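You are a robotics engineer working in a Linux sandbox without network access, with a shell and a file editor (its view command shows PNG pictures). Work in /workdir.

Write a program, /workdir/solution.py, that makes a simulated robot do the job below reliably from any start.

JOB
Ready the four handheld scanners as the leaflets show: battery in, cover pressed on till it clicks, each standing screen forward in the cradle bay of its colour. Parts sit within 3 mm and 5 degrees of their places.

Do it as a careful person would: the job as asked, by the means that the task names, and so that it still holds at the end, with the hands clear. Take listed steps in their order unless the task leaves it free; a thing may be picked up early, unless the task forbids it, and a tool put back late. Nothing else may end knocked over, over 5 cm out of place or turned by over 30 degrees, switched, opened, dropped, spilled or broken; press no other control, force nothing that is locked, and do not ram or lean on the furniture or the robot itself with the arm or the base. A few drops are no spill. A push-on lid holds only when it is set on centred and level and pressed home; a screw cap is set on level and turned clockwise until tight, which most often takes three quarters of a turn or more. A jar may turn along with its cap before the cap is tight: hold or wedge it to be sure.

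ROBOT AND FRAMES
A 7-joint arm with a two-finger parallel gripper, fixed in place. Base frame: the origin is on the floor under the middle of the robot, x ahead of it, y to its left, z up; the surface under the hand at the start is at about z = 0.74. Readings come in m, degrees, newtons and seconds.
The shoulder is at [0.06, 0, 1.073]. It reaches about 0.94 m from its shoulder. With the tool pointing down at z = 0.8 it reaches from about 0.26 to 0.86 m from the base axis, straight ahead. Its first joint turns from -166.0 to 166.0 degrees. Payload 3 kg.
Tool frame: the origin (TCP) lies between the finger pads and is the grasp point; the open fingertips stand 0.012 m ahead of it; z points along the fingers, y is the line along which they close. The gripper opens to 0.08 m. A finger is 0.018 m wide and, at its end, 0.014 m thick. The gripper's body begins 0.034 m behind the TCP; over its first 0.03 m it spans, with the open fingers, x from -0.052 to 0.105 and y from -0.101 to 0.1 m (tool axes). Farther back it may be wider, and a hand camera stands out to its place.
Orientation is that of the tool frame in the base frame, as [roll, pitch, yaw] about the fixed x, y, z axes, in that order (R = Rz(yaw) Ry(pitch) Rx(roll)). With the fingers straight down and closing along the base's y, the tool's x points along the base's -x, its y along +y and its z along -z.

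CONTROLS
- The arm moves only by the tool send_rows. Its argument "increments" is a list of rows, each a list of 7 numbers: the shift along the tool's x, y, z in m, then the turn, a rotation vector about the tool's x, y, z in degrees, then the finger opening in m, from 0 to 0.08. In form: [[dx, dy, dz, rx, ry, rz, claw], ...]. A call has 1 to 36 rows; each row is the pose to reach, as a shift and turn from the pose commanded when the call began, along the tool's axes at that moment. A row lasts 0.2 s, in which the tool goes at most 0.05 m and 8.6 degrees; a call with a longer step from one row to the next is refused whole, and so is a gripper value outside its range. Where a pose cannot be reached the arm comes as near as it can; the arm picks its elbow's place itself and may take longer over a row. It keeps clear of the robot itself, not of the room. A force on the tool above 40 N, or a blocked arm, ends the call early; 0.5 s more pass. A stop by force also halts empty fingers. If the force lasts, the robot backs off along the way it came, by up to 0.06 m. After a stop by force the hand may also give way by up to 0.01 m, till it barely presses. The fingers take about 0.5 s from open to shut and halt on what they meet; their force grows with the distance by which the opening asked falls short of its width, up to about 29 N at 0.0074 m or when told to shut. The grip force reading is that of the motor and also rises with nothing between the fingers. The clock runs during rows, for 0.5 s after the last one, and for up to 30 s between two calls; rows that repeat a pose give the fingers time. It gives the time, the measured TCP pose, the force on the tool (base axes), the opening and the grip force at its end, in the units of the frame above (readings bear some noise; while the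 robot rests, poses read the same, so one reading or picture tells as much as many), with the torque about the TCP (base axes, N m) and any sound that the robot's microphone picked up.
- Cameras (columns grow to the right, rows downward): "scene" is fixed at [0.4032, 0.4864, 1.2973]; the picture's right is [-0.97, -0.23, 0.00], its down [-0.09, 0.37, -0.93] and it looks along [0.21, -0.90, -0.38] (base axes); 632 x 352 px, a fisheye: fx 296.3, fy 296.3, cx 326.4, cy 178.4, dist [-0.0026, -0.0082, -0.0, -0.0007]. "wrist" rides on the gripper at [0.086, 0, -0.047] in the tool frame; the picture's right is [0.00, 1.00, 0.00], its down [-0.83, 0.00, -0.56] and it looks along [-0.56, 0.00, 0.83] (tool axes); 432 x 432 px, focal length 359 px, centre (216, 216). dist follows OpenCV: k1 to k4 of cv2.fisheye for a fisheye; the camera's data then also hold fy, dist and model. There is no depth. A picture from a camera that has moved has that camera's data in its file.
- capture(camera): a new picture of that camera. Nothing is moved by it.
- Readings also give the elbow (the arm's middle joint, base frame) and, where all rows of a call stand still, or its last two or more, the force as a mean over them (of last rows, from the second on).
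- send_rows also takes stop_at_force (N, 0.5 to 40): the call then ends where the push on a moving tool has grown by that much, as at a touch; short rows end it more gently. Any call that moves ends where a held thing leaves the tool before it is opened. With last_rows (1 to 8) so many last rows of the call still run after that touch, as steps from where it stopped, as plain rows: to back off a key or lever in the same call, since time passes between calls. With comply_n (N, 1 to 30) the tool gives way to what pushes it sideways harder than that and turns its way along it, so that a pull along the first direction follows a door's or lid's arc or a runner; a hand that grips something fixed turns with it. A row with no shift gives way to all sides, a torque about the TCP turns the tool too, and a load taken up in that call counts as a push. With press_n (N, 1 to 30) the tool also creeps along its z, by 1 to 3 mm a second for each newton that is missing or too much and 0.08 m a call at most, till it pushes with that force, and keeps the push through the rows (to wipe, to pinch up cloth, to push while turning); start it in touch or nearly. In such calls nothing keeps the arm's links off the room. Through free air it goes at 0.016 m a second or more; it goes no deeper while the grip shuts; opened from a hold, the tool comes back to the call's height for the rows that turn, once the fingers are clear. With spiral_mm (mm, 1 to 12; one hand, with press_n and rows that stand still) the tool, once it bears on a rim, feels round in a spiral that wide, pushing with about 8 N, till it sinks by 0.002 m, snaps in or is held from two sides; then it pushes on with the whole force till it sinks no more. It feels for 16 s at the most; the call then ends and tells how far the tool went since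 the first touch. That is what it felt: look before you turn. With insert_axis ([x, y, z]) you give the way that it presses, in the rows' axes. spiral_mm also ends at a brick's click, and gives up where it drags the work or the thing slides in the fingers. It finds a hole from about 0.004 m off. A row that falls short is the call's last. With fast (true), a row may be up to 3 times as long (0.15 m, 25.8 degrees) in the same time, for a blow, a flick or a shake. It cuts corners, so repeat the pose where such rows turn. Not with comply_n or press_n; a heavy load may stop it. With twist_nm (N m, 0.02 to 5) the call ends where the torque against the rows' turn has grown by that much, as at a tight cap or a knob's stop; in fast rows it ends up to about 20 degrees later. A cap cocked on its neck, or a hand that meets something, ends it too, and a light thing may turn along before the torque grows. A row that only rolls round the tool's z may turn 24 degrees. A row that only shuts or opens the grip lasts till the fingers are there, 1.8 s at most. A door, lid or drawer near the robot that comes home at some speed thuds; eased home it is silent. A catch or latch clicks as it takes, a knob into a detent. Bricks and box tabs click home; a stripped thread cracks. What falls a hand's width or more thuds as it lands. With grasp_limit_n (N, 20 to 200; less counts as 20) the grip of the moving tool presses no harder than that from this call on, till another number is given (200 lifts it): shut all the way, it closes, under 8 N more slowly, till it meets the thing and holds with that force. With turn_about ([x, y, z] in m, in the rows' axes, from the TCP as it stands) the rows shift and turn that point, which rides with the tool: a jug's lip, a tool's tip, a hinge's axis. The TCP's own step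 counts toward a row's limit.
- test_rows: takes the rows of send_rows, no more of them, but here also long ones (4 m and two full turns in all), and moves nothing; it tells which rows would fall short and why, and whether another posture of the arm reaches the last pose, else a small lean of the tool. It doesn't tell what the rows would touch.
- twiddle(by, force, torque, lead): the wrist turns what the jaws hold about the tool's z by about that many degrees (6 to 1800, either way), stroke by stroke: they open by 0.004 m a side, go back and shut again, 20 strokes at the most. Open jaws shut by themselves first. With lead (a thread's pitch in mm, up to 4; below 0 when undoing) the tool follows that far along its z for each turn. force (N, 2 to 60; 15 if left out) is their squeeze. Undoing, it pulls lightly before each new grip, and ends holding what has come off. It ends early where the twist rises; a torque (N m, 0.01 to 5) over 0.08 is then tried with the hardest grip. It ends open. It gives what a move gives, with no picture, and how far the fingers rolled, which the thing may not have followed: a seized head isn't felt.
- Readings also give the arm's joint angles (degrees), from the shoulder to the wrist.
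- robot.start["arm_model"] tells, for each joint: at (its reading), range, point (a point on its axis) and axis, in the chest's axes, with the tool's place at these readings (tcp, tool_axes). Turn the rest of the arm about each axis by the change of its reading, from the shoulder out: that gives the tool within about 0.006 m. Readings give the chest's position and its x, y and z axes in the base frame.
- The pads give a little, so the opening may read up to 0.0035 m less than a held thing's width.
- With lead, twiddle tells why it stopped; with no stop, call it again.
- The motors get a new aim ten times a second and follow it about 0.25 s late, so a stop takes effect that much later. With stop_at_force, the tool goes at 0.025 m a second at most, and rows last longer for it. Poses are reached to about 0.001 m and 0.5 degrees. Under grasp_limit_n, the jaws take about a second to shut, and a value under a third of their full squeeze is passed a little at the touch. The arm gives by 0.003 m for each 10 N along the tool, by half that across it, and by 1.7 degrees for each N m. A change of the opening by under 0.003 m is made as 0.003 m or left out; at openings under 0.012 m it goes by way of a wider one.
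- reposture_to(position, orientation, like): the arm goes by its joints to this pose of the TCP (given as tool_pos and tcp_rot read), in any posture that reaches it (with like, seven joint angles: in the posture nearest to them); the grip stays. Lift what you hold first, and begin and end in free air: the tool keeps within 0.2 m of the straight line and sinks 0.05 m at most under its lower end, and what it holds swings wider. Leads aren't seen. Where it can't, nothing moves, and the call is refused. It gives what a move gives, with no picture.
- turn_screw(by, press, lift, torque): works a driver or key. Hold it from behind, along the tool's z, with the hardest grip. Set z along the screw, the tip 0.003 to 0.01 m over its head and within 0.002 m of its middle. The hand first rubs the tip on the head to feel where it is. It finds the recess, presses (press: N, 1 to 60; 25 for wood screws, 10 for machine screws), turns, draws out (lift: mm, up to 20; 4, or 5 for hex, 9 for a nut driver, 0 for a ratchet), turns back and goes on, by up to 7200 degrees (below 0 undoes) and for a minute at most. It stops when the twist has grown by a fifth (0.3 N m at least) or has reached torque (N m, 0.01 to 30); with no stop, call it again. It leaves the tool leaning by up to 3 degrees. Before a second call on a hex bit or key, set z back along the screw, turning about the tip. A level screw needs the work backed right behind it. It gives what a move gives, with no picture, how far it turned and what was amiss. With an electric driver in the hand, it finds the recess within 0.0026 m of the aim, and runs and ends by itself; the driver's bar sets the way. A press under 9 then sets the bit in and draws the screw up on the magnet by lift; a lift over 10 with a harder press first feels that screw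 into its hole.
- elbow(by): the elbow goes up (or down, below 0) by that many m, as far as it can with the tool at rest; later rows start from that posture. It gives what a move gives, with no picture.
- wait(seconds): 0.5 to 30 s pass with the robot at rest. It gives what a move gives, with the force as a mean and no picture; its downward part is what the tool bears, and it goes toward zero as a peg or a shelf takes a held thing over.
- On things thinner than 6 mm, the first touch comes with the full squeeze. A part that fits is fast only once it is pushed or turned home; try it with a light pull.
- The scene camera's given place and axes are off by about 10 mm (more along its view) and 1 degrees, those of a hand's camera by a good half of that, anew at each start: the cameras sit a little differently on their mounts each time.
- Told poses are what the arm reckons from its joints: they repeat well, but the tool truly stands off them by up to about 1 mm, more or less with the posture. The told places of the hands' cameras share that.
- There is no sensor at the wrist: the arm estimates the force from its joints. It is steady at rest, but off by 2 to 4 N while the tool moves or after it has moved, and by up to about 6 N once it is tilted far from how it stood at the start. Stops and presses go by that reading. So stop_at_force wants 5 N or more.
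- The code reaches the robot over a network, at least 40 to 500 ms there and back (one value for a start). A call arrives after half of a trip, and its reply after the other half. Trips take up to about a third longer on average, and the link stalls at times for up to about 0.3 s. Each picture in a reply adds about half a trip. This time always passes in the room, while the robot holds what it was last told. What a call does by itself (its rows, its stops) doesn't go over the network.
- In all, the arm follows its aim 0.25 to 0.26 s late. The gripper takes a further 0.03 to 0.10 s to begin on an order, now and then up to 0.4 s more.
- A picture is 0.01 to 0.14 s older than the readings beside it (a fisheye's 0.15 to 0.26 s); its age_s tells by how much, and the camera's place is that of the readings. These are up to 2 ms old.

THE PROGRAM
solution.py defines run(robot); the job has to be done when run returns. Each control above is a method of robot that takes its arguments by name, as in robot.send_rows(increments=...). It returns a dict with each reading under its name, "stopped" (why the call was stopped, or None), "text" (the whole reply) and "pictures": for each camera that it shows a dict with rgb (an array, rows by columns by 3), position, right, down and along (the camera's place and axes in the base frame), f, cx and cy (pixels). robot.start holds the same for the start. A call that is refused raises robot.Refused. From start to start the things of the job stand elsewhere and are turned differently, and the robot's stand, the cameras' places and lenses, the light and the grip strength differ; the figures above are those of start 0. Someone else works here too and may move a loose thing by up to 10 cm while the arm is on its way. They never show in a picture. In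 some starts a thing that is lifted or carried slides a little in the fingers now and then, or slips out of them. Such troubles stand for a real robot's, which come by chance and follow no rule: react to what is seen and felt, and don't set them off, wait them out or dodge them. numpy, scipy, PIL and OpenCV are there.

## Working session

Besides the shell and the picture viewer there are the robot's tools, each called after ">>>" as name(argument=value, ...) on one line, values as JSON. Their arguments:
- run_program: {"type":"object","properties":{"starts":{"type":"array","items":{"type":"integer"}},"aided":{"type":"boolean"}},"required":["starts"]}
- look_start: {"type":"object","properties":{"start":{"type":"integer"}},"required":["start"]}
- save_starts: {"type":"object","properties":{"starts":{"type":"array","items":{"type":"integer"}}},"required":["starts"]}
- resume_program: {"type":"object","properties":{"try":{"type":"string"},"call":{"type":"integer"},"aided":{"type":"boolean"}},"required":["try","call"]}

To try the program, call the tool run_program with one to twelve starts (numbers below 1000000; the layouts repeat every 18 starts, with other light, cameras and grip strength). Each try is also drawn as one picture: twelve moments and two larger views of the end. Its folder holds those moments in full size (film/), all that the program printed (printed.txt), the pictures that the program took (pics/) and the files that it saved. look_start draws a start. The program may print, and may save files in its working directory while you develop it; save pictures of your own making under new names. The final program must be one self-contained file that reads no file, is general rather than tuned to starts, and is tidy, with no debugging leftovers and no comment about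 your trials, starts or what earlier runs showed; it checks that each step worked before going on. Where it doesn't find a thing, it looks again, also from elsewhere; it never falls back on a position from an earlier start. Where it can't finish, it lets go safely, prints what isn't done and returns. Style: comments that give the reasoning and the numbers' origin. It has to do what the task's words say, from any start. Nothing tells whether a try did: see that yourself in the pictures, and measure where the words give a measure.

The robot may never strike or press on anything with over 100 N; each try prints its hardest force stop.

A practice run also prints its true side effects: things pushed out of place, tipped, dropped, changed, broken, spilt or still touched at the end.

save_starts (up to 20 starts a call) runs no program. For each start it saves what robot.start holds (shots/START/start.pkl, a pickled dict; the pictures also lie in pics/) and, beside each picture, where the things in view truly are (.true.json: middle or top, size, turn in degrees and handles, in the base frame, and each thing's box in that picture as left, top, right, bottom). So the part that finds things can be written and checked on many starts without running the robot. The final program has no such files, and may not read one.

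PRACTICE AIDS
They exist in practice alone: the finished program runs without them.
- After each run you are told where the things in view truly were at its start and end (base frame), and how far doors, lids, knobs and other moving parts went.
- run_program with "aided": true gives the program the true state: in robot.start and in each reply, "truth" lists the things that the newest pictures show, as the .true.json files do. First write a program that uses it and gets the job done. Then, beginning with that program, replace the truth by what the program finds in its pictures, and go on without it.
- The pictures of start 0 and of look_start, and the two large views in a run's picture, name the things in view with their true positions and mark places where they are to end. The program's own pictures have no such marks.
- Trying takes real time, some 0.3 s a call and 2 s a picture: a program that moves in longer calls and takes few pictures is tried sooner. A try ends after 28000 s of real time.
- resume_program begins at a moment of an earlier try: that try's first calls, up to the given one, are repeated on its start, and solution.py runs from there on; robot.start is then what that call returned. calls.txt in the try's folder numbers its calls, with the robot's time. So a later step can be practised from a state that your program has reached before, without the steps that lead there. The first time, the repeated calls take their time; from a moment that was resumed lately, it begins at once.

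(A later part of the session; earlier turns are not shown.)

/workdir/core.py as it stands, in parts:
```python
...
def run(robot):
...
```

View /workdir/runs/044_start110/film.png

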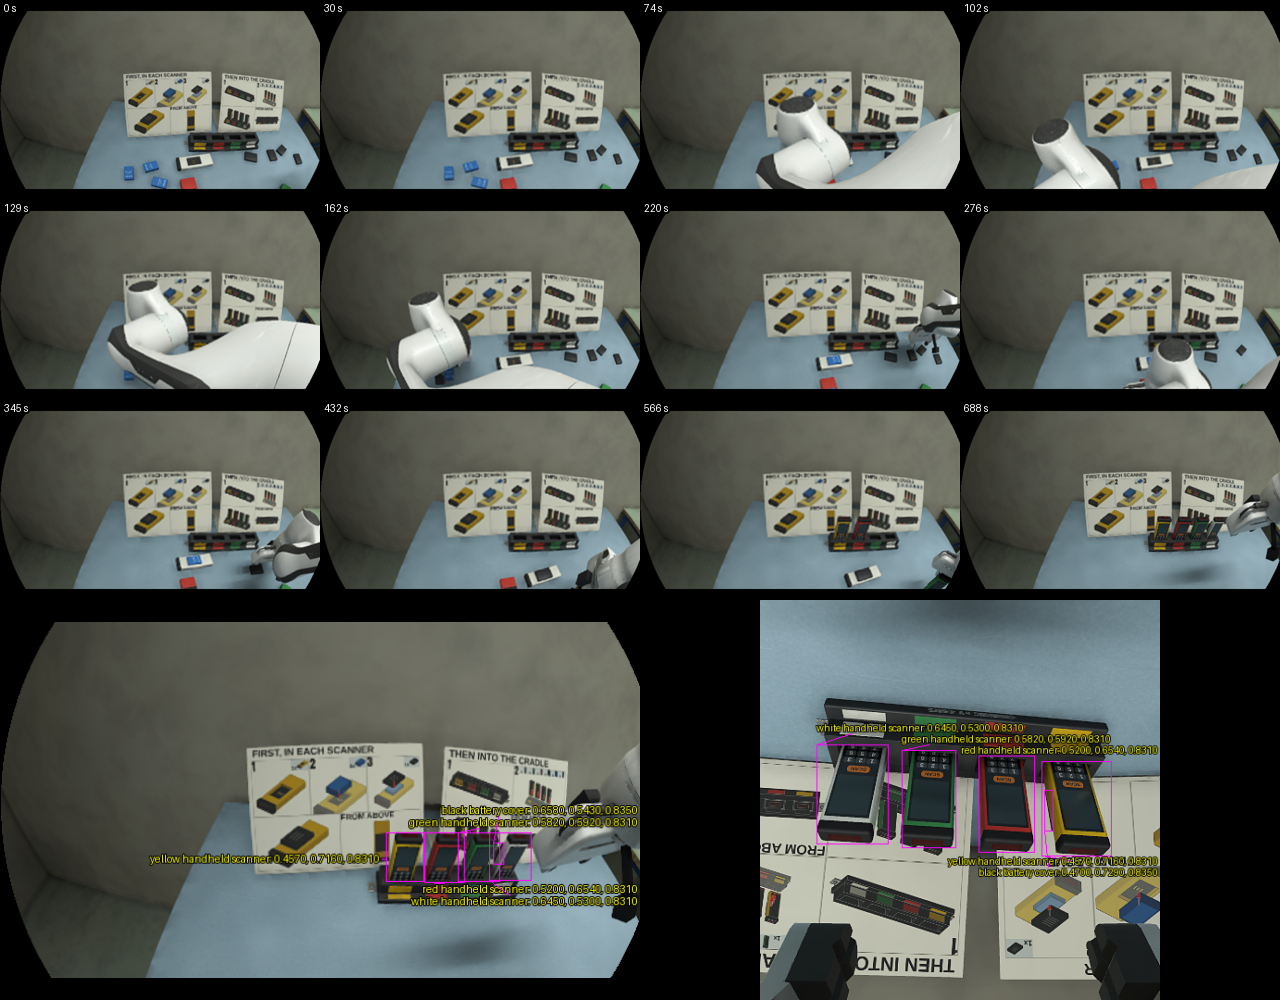

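View /workdir/tmp/ends044.png

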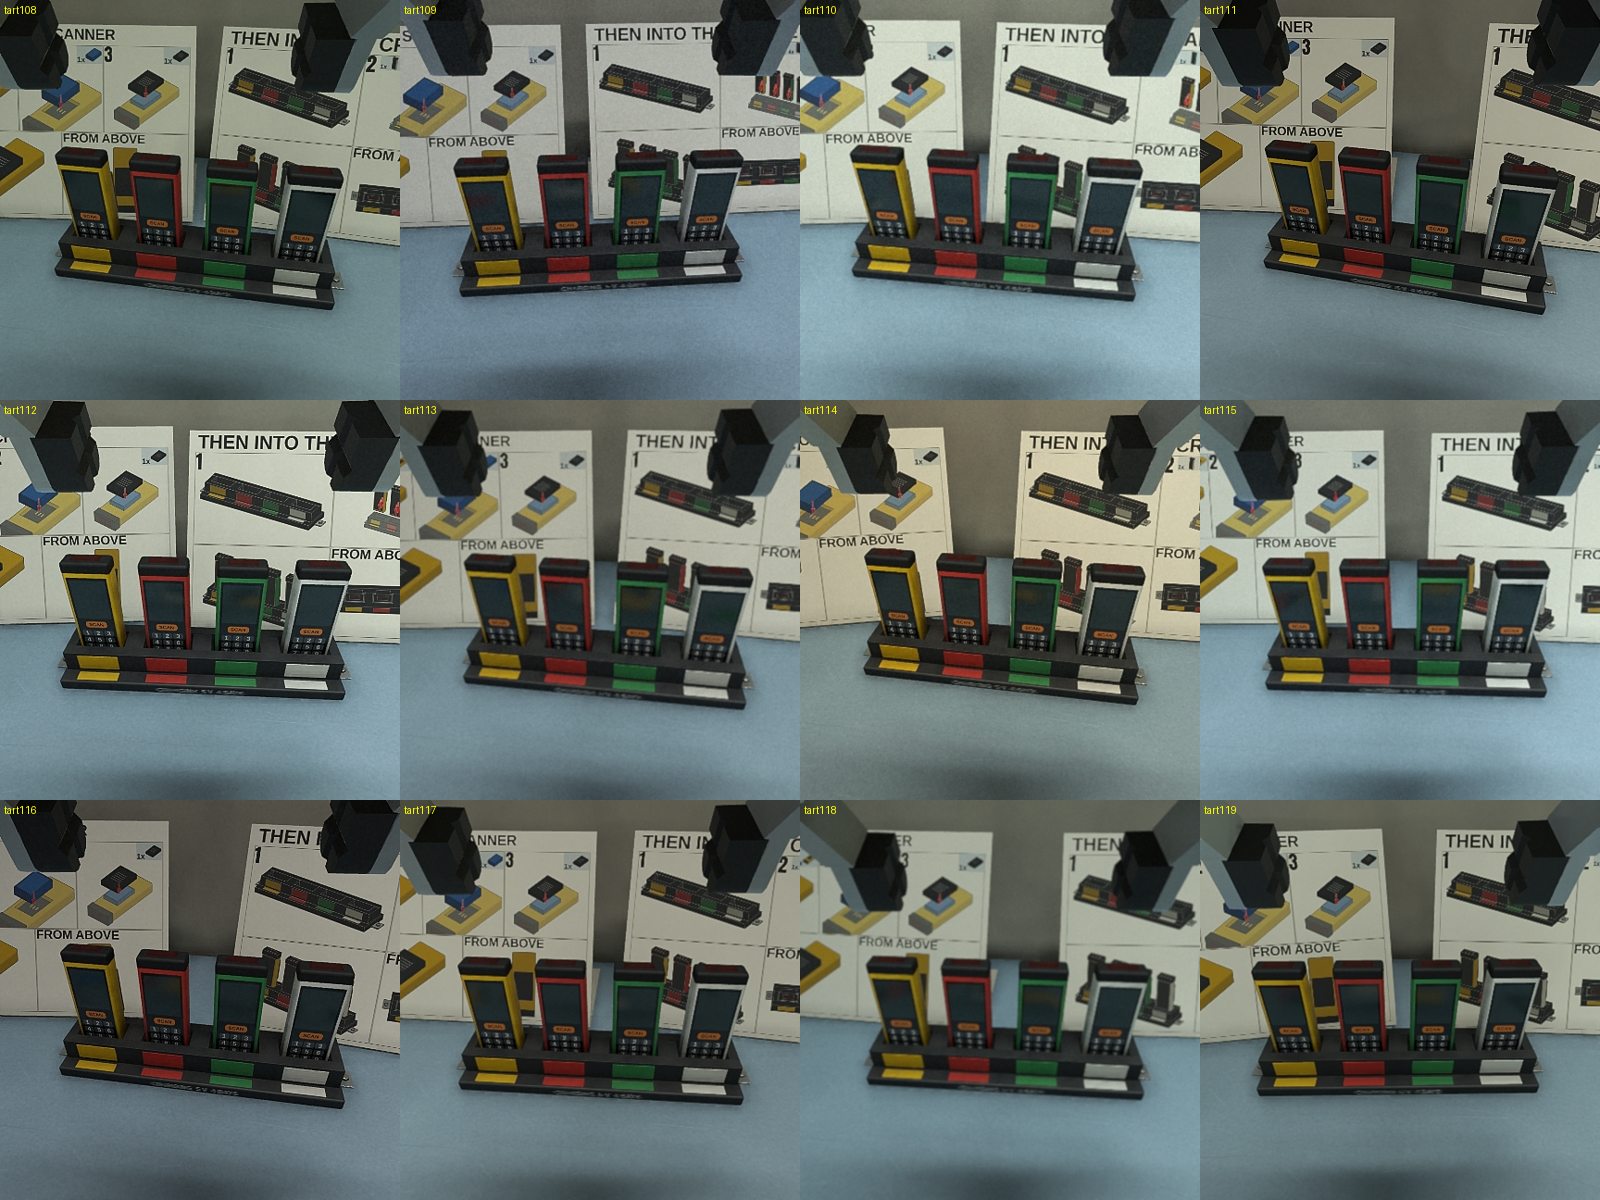

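View /workdir/tmp/seats044a.png

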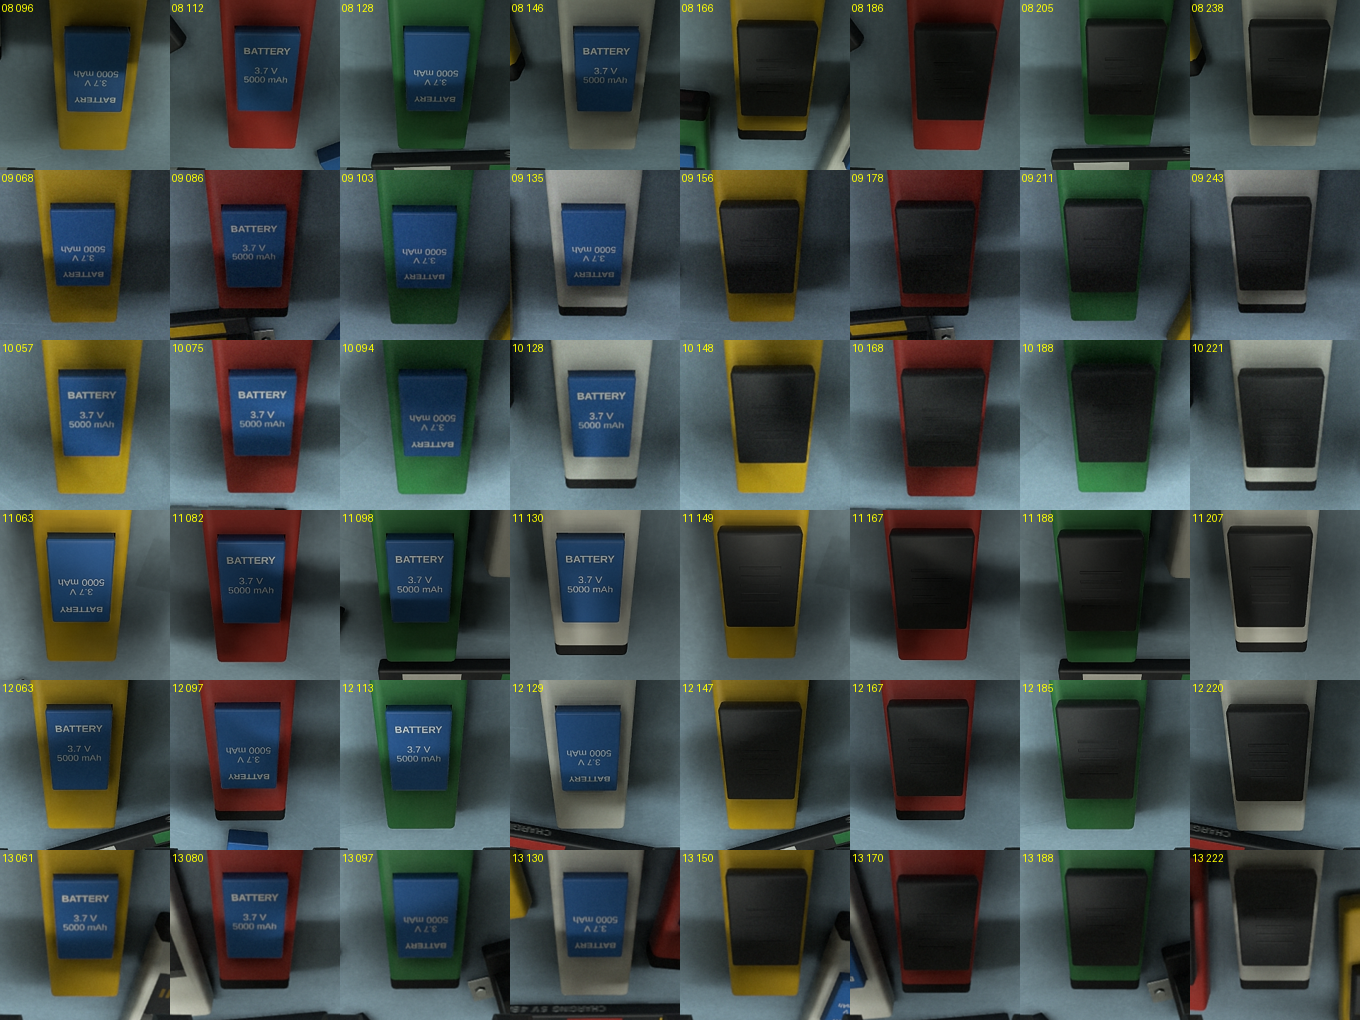

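View /workdir/tmp/seats044b.png

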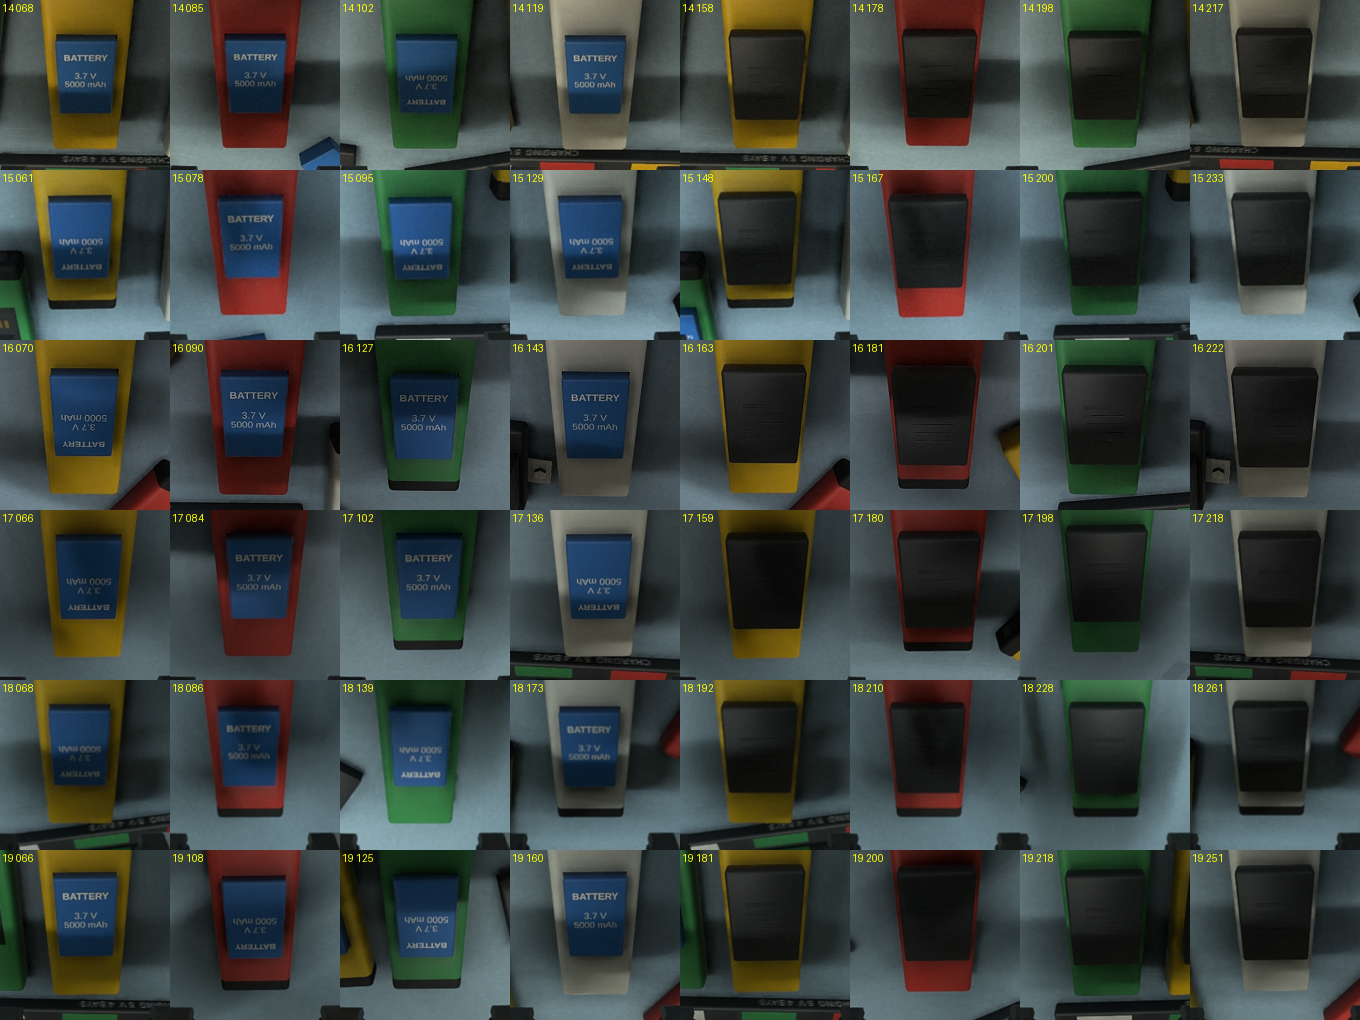

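```bash
cd /workdir && sed -n 255,331p runs/044_start110/calls.txt | cut -c1-170; ls runs/044_start110/pics | grep png | tail -45 | tr '\n' ' '; grep -n "does not get to its aim" -B28 -A6 solution.py
```

```text
255 524.3 s send_rows
256 524.8 s capture
257 526.4 s elbow
258 530.8 s send_rows
259 531.2 s capture
260 536.8 s elbow
261 542.5 s send_rows
262 544.9 s send_rows
263 545.3 s capture
264 546.9 s send_rows
265 551.5 s send_rows
266 553.3 s send_rows
267 554.6 s send_rows
268 556.5 s send_rows
269 561.2 s send_rows
270 561.6 s capture
271 564.4 s send_rows
272 565.8 s send_rows
273 569.3 s send_rows
274 570.5 s send_rows
275 571.6 s send_rows
276 574.9 s send_rows
277 578.3 s reposture_to
278 579.6 s send_rows
279 582.5 s send_rows
280 583.0 s capture
281 585.7 s send_rows
282 586.1 s capture
283 592.3 s send_rows
284 594.2 s send_rows
285 597.4 s send_rows
286 598.8 s send_rows
287 600.9 s send_rows
288 602.2 s send_rows
289 604.0 s send_rows
290 604.4 s capture
291 606.5 s send_rows
292 606.9 s capture
293 608.5 s send_rows
294 613.1 s send_rows
295 614.4 s send_rows
296 615.7 s send_rows
297 617.1 s send_rows
298 618.4 s send_rows
299 619.9 s send_rows
300 624.7 s send_rows
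301 625.1 s capture
302 627.9 s send_rows
303 629.2 s send_rows
304 633.0 s send_rows
305 633.4 s capture
306 635.0 s send_rows
307 638.5 s send_rows
308 639.9 s send_rows
309 641.6 s send_rows
310 642.0 s capture
311 646.2 s send_rows
312 646.7 s capture
313 648.3 s send_rows
314 652.8 s send_rows
315 654.7 s send_rows
316 656.0 s send_rows
317 657.9 s send_rows
318 662.7 s send_rows
319 663.1 s capture
320 665.9 s send_rows
321 667.3 s send_rows
322 673.0 s send_rows
323 673.5 s capture
324 675.0 s send_rows
325 678.6 s send_rows
326 680.0 s send_rows
327 681.7 s send_rows
328 682.2 s capture
329 683.7 s send_rows
330 686.9 s send_rows
331 687.3 s capture
150_wrist.png 157_wrist.png 163_wrist.png 168_wrist.png 170_wrist.png 178_wrist.png 183_wrist.png 188_wrist.png 190_wrist.png 197_wrist.png 203_wrist.png 205_wrist.png 213_wrist.png 216_wrist.png 221_wrist.png 223_wrist.png 230_wrist.png 235_wrist.png 238_wrist.png 247_wrist.png 252_wrist.png 256_wrist.png 258_wrist.png 268_wrist.png 272_wrist.png 278_wrist.png 280_wrist.png 291_wrist.png 294_wrist.png 297_wrist.png 300_wrist.png 305_wrist.png 312_wrist.png 323_wrist.png 325_wrist.png 334_wrist.png 336_wrist.png 345_wrist.png 350_wrist.png 355_wrist.png 357_wrist.png 365_wrist.png 369_wrist.png 374_wrist.png 377_wrist.png 1467-    def load(self):
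1468-        """Points on the held thing, in tool axes."""
1469-        return skin(self.held.boxes(self.in_hand), 0.02) if self.held else None
1470-
1471-    def check_hold(self):
1472-        # The pads give, so the opening reads up to 3.5 mm less than the width that is held.
1473-        if self.held and (self.arm.opening < self.grip.width - 0.005
1474-                          or self.arm.reply["finger_force"] < 2):
1475-            thing, self.held = self.held, None
1476-            thing.pose, thing.held = self.arm.tool @ self.in_hand, False
1477-            self.bench.lose(thing)
1478-            raise Setback(f"the {thing.name} slipped out of the fingers")
1479-
1480-    def move(self, aims, **how):
1481-        """A move through free air: any stop is a setback."""
1482-        stopped = self.arm.follow(aims, **how)
1483-        self.check_hold()
1484-        if stopped:
1485-            raise Setback(stopped)
1486-
1487-    def settle(self, aim, within=0.0009):
1488-        """Go on to the aim if the hand is off it by more than the arm's own scatter."""
1489-        for _ in range(2):
1490-            if self.arm.miss(aim) > within:
1491-                self.move([aim])
1492-        if self.arm.miss(aim) > max(within, 0.004):
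1493-            self.plan.missed.append(aim)
1494-            self.arm.unwind(self.camera.table + 0.28)
1495:            raise Setback("the arm does not get to its aim")
1496-
1497-    def travel(self, goal, within=0.003):
1498-        self.arm.lift_elbow()
1499-        way = self.plan.route(goal, self.load())
1500-        if way is None:
1501-            raise Setback("there is no clear way for the hand")
```

```bash
cd /workdir && python3 - <<'E'
from PIL import Image, ImageDraw
import glob
def sheet(run,n0,n1,out):
    fs=[f for f in sorted(glob.glob(f'runs/{run}/pics/*_wrist.png')) if n0<=int(f.split('/')[-1][:3])<=n1]
    W=260; cols=6
    im=Image.new('RGB',(W*cols,W*((len(fs)+cols-1)//cols)))
    for i,f in enumerate(fs):
        t=Image.open(f).convert('RGB').resize((W,W)); ImageDraw.Draw(t).text((3,3),run[-3:]+' '+f.split('/')[-1][:3],fill='yellow')
        im.paste(t,(W*(i%cols),W*(i//cols)))
    im.save(out); print(len(fs))
sheet('044_start110',285,357,'tmp/slip110.png')
sheet('044_start109',285,365,'tmp/slip109.png')
im=Image.open('runs/044_start112/pics/'+sorted(f.split('/')[-1] for f in glob.glob('runs/044_start112/pics/*_wrist.png'))[-1]).rotate(180)
im.crop((0,40,216,200)).resize((864,640),Image.LANCZOS).save('tmp/leaf.png')
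E
```

```text
14
16
```

View /workdir/tmp/slip110.png

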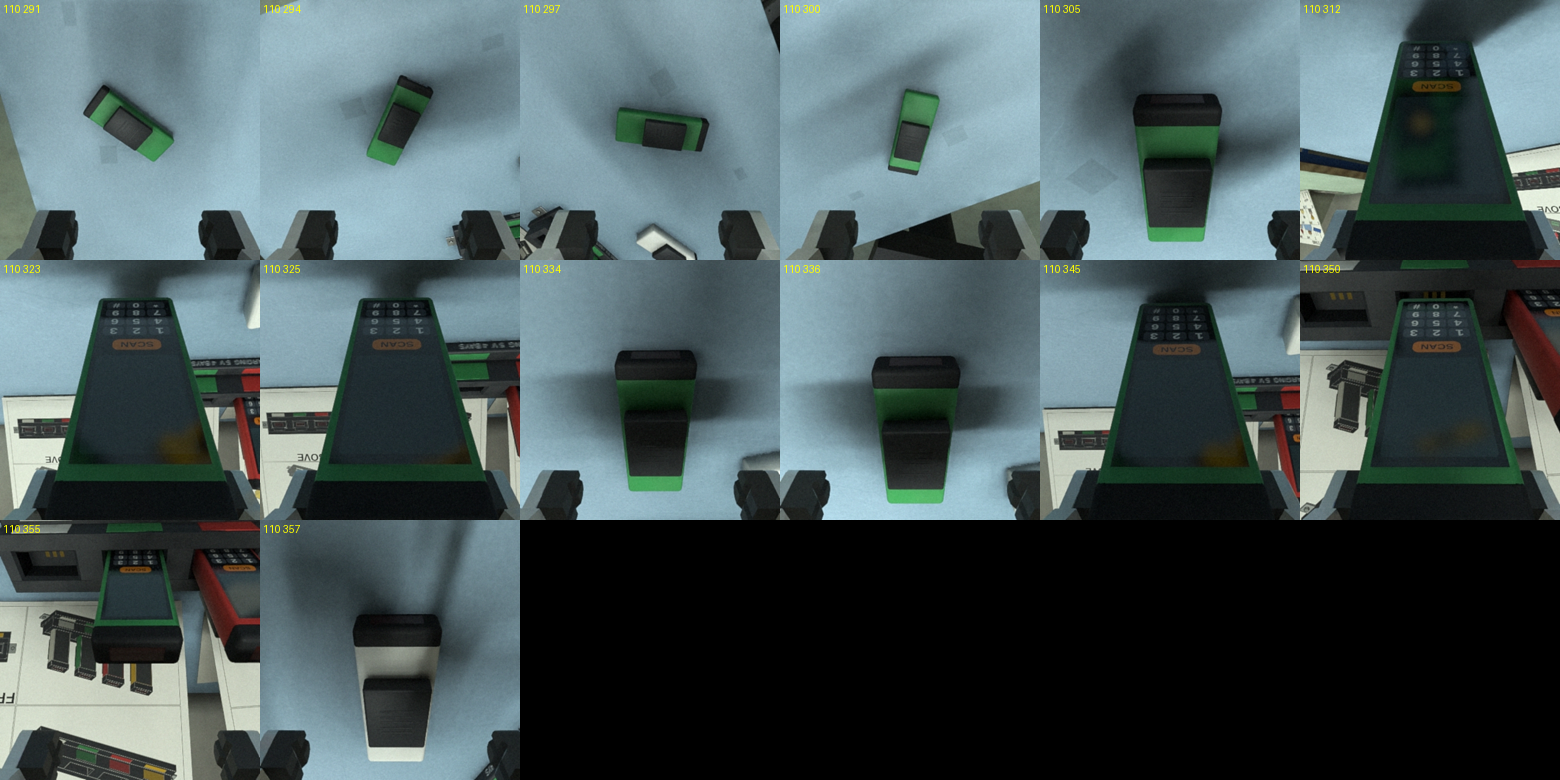

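View /workdir/tmp/slip109.png

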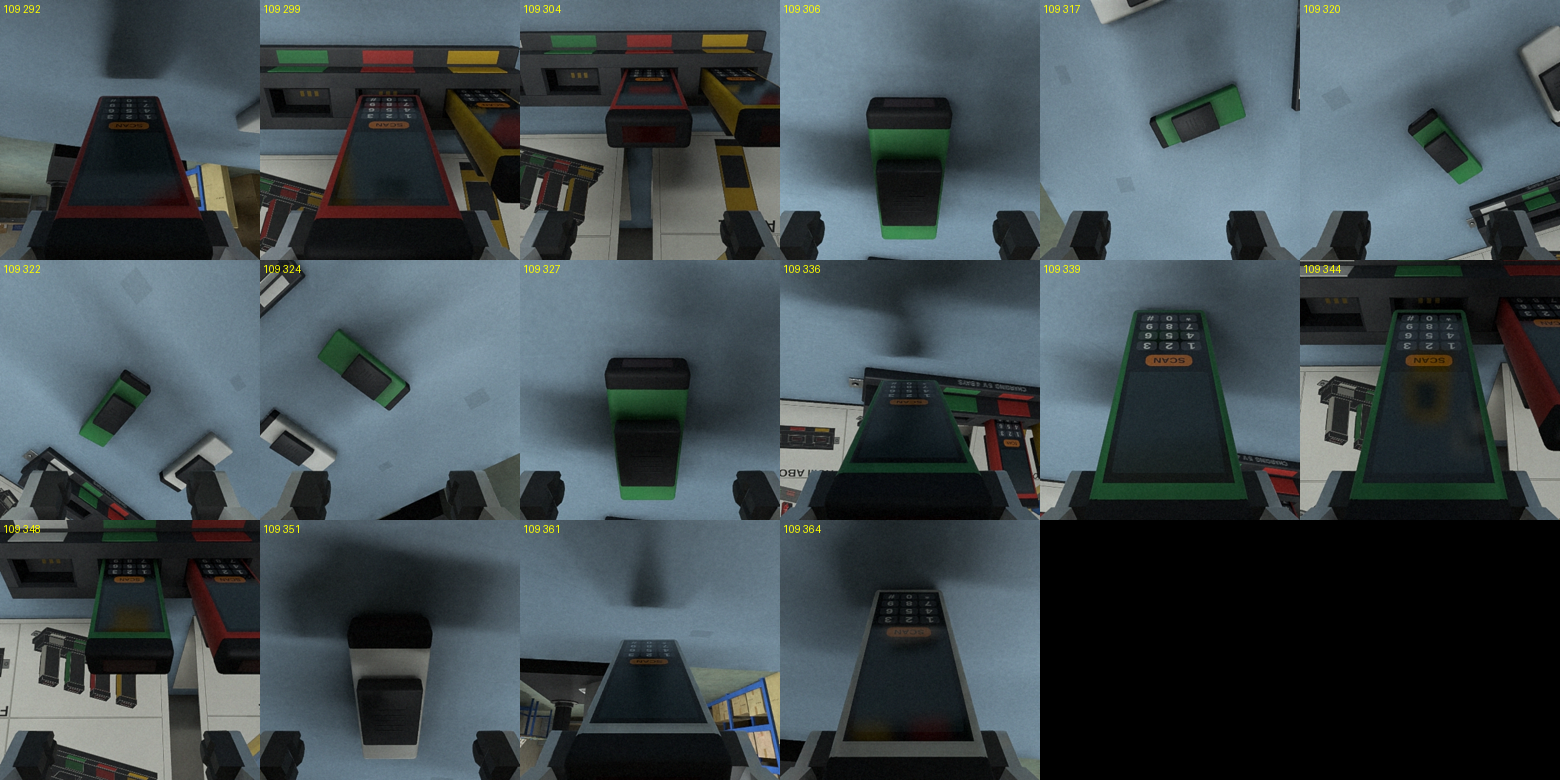

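View /workdir/tmp/leaf.png

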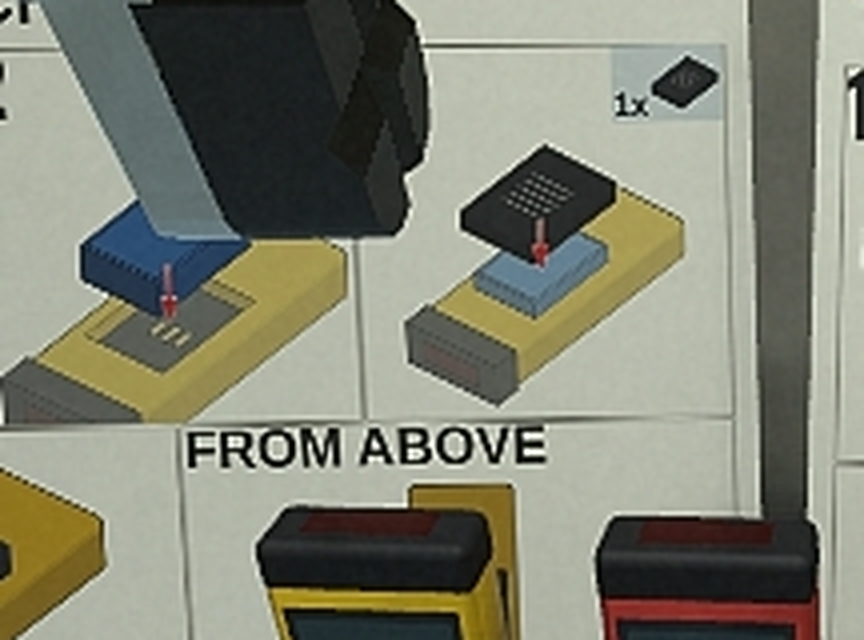

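```bash
cd /workdir && md5sum solution.py runs/044_start119/solution.py runs/043_start96/solution.py && grep -n -i "open(\|pickle\|truth\|imwrite\|\.save\|debug\|TODO\|trial\|start [0-9]\|earlier run\|np\.load" solution.py; grep -n "print(" solution.py; python3 -m pyflakes solution.py 2>&1 | head; cat runs/043_*/printed.txt runs/044_*/printed.txt | sort | uniq -c
```

```text
d1e3ffee872b2922dfaa8b948b72cbe8  solution.py
d1e3ffee872b2922dfaa8b948b72cbe8  runs/044_start119/solution.py
d1e3ffee872b2922dfaa8b948b72cbe8  runs/043_start96/solution.py
2007:                print(f"Setback: {setback}.")
2044:                print(f"Not done: the {scanner.name} ({', '.join(undone)}).")
python3.13: No module named pyflakes
      1 Setback: the arm does not get to its aim.
      4 Setback: the battery slipped out of the fingers.
      1 Setback: the cover is no longer where it was.
      5 Setback: the fingers did not get the battery.
      2 Setback: the fingers did not get the cover.
      1 Setback: the fingers met something beside the cover.
      2 Setback: the green scanner slipped out of the fingers.
      1 Setback: there is no way to take the battery.
```

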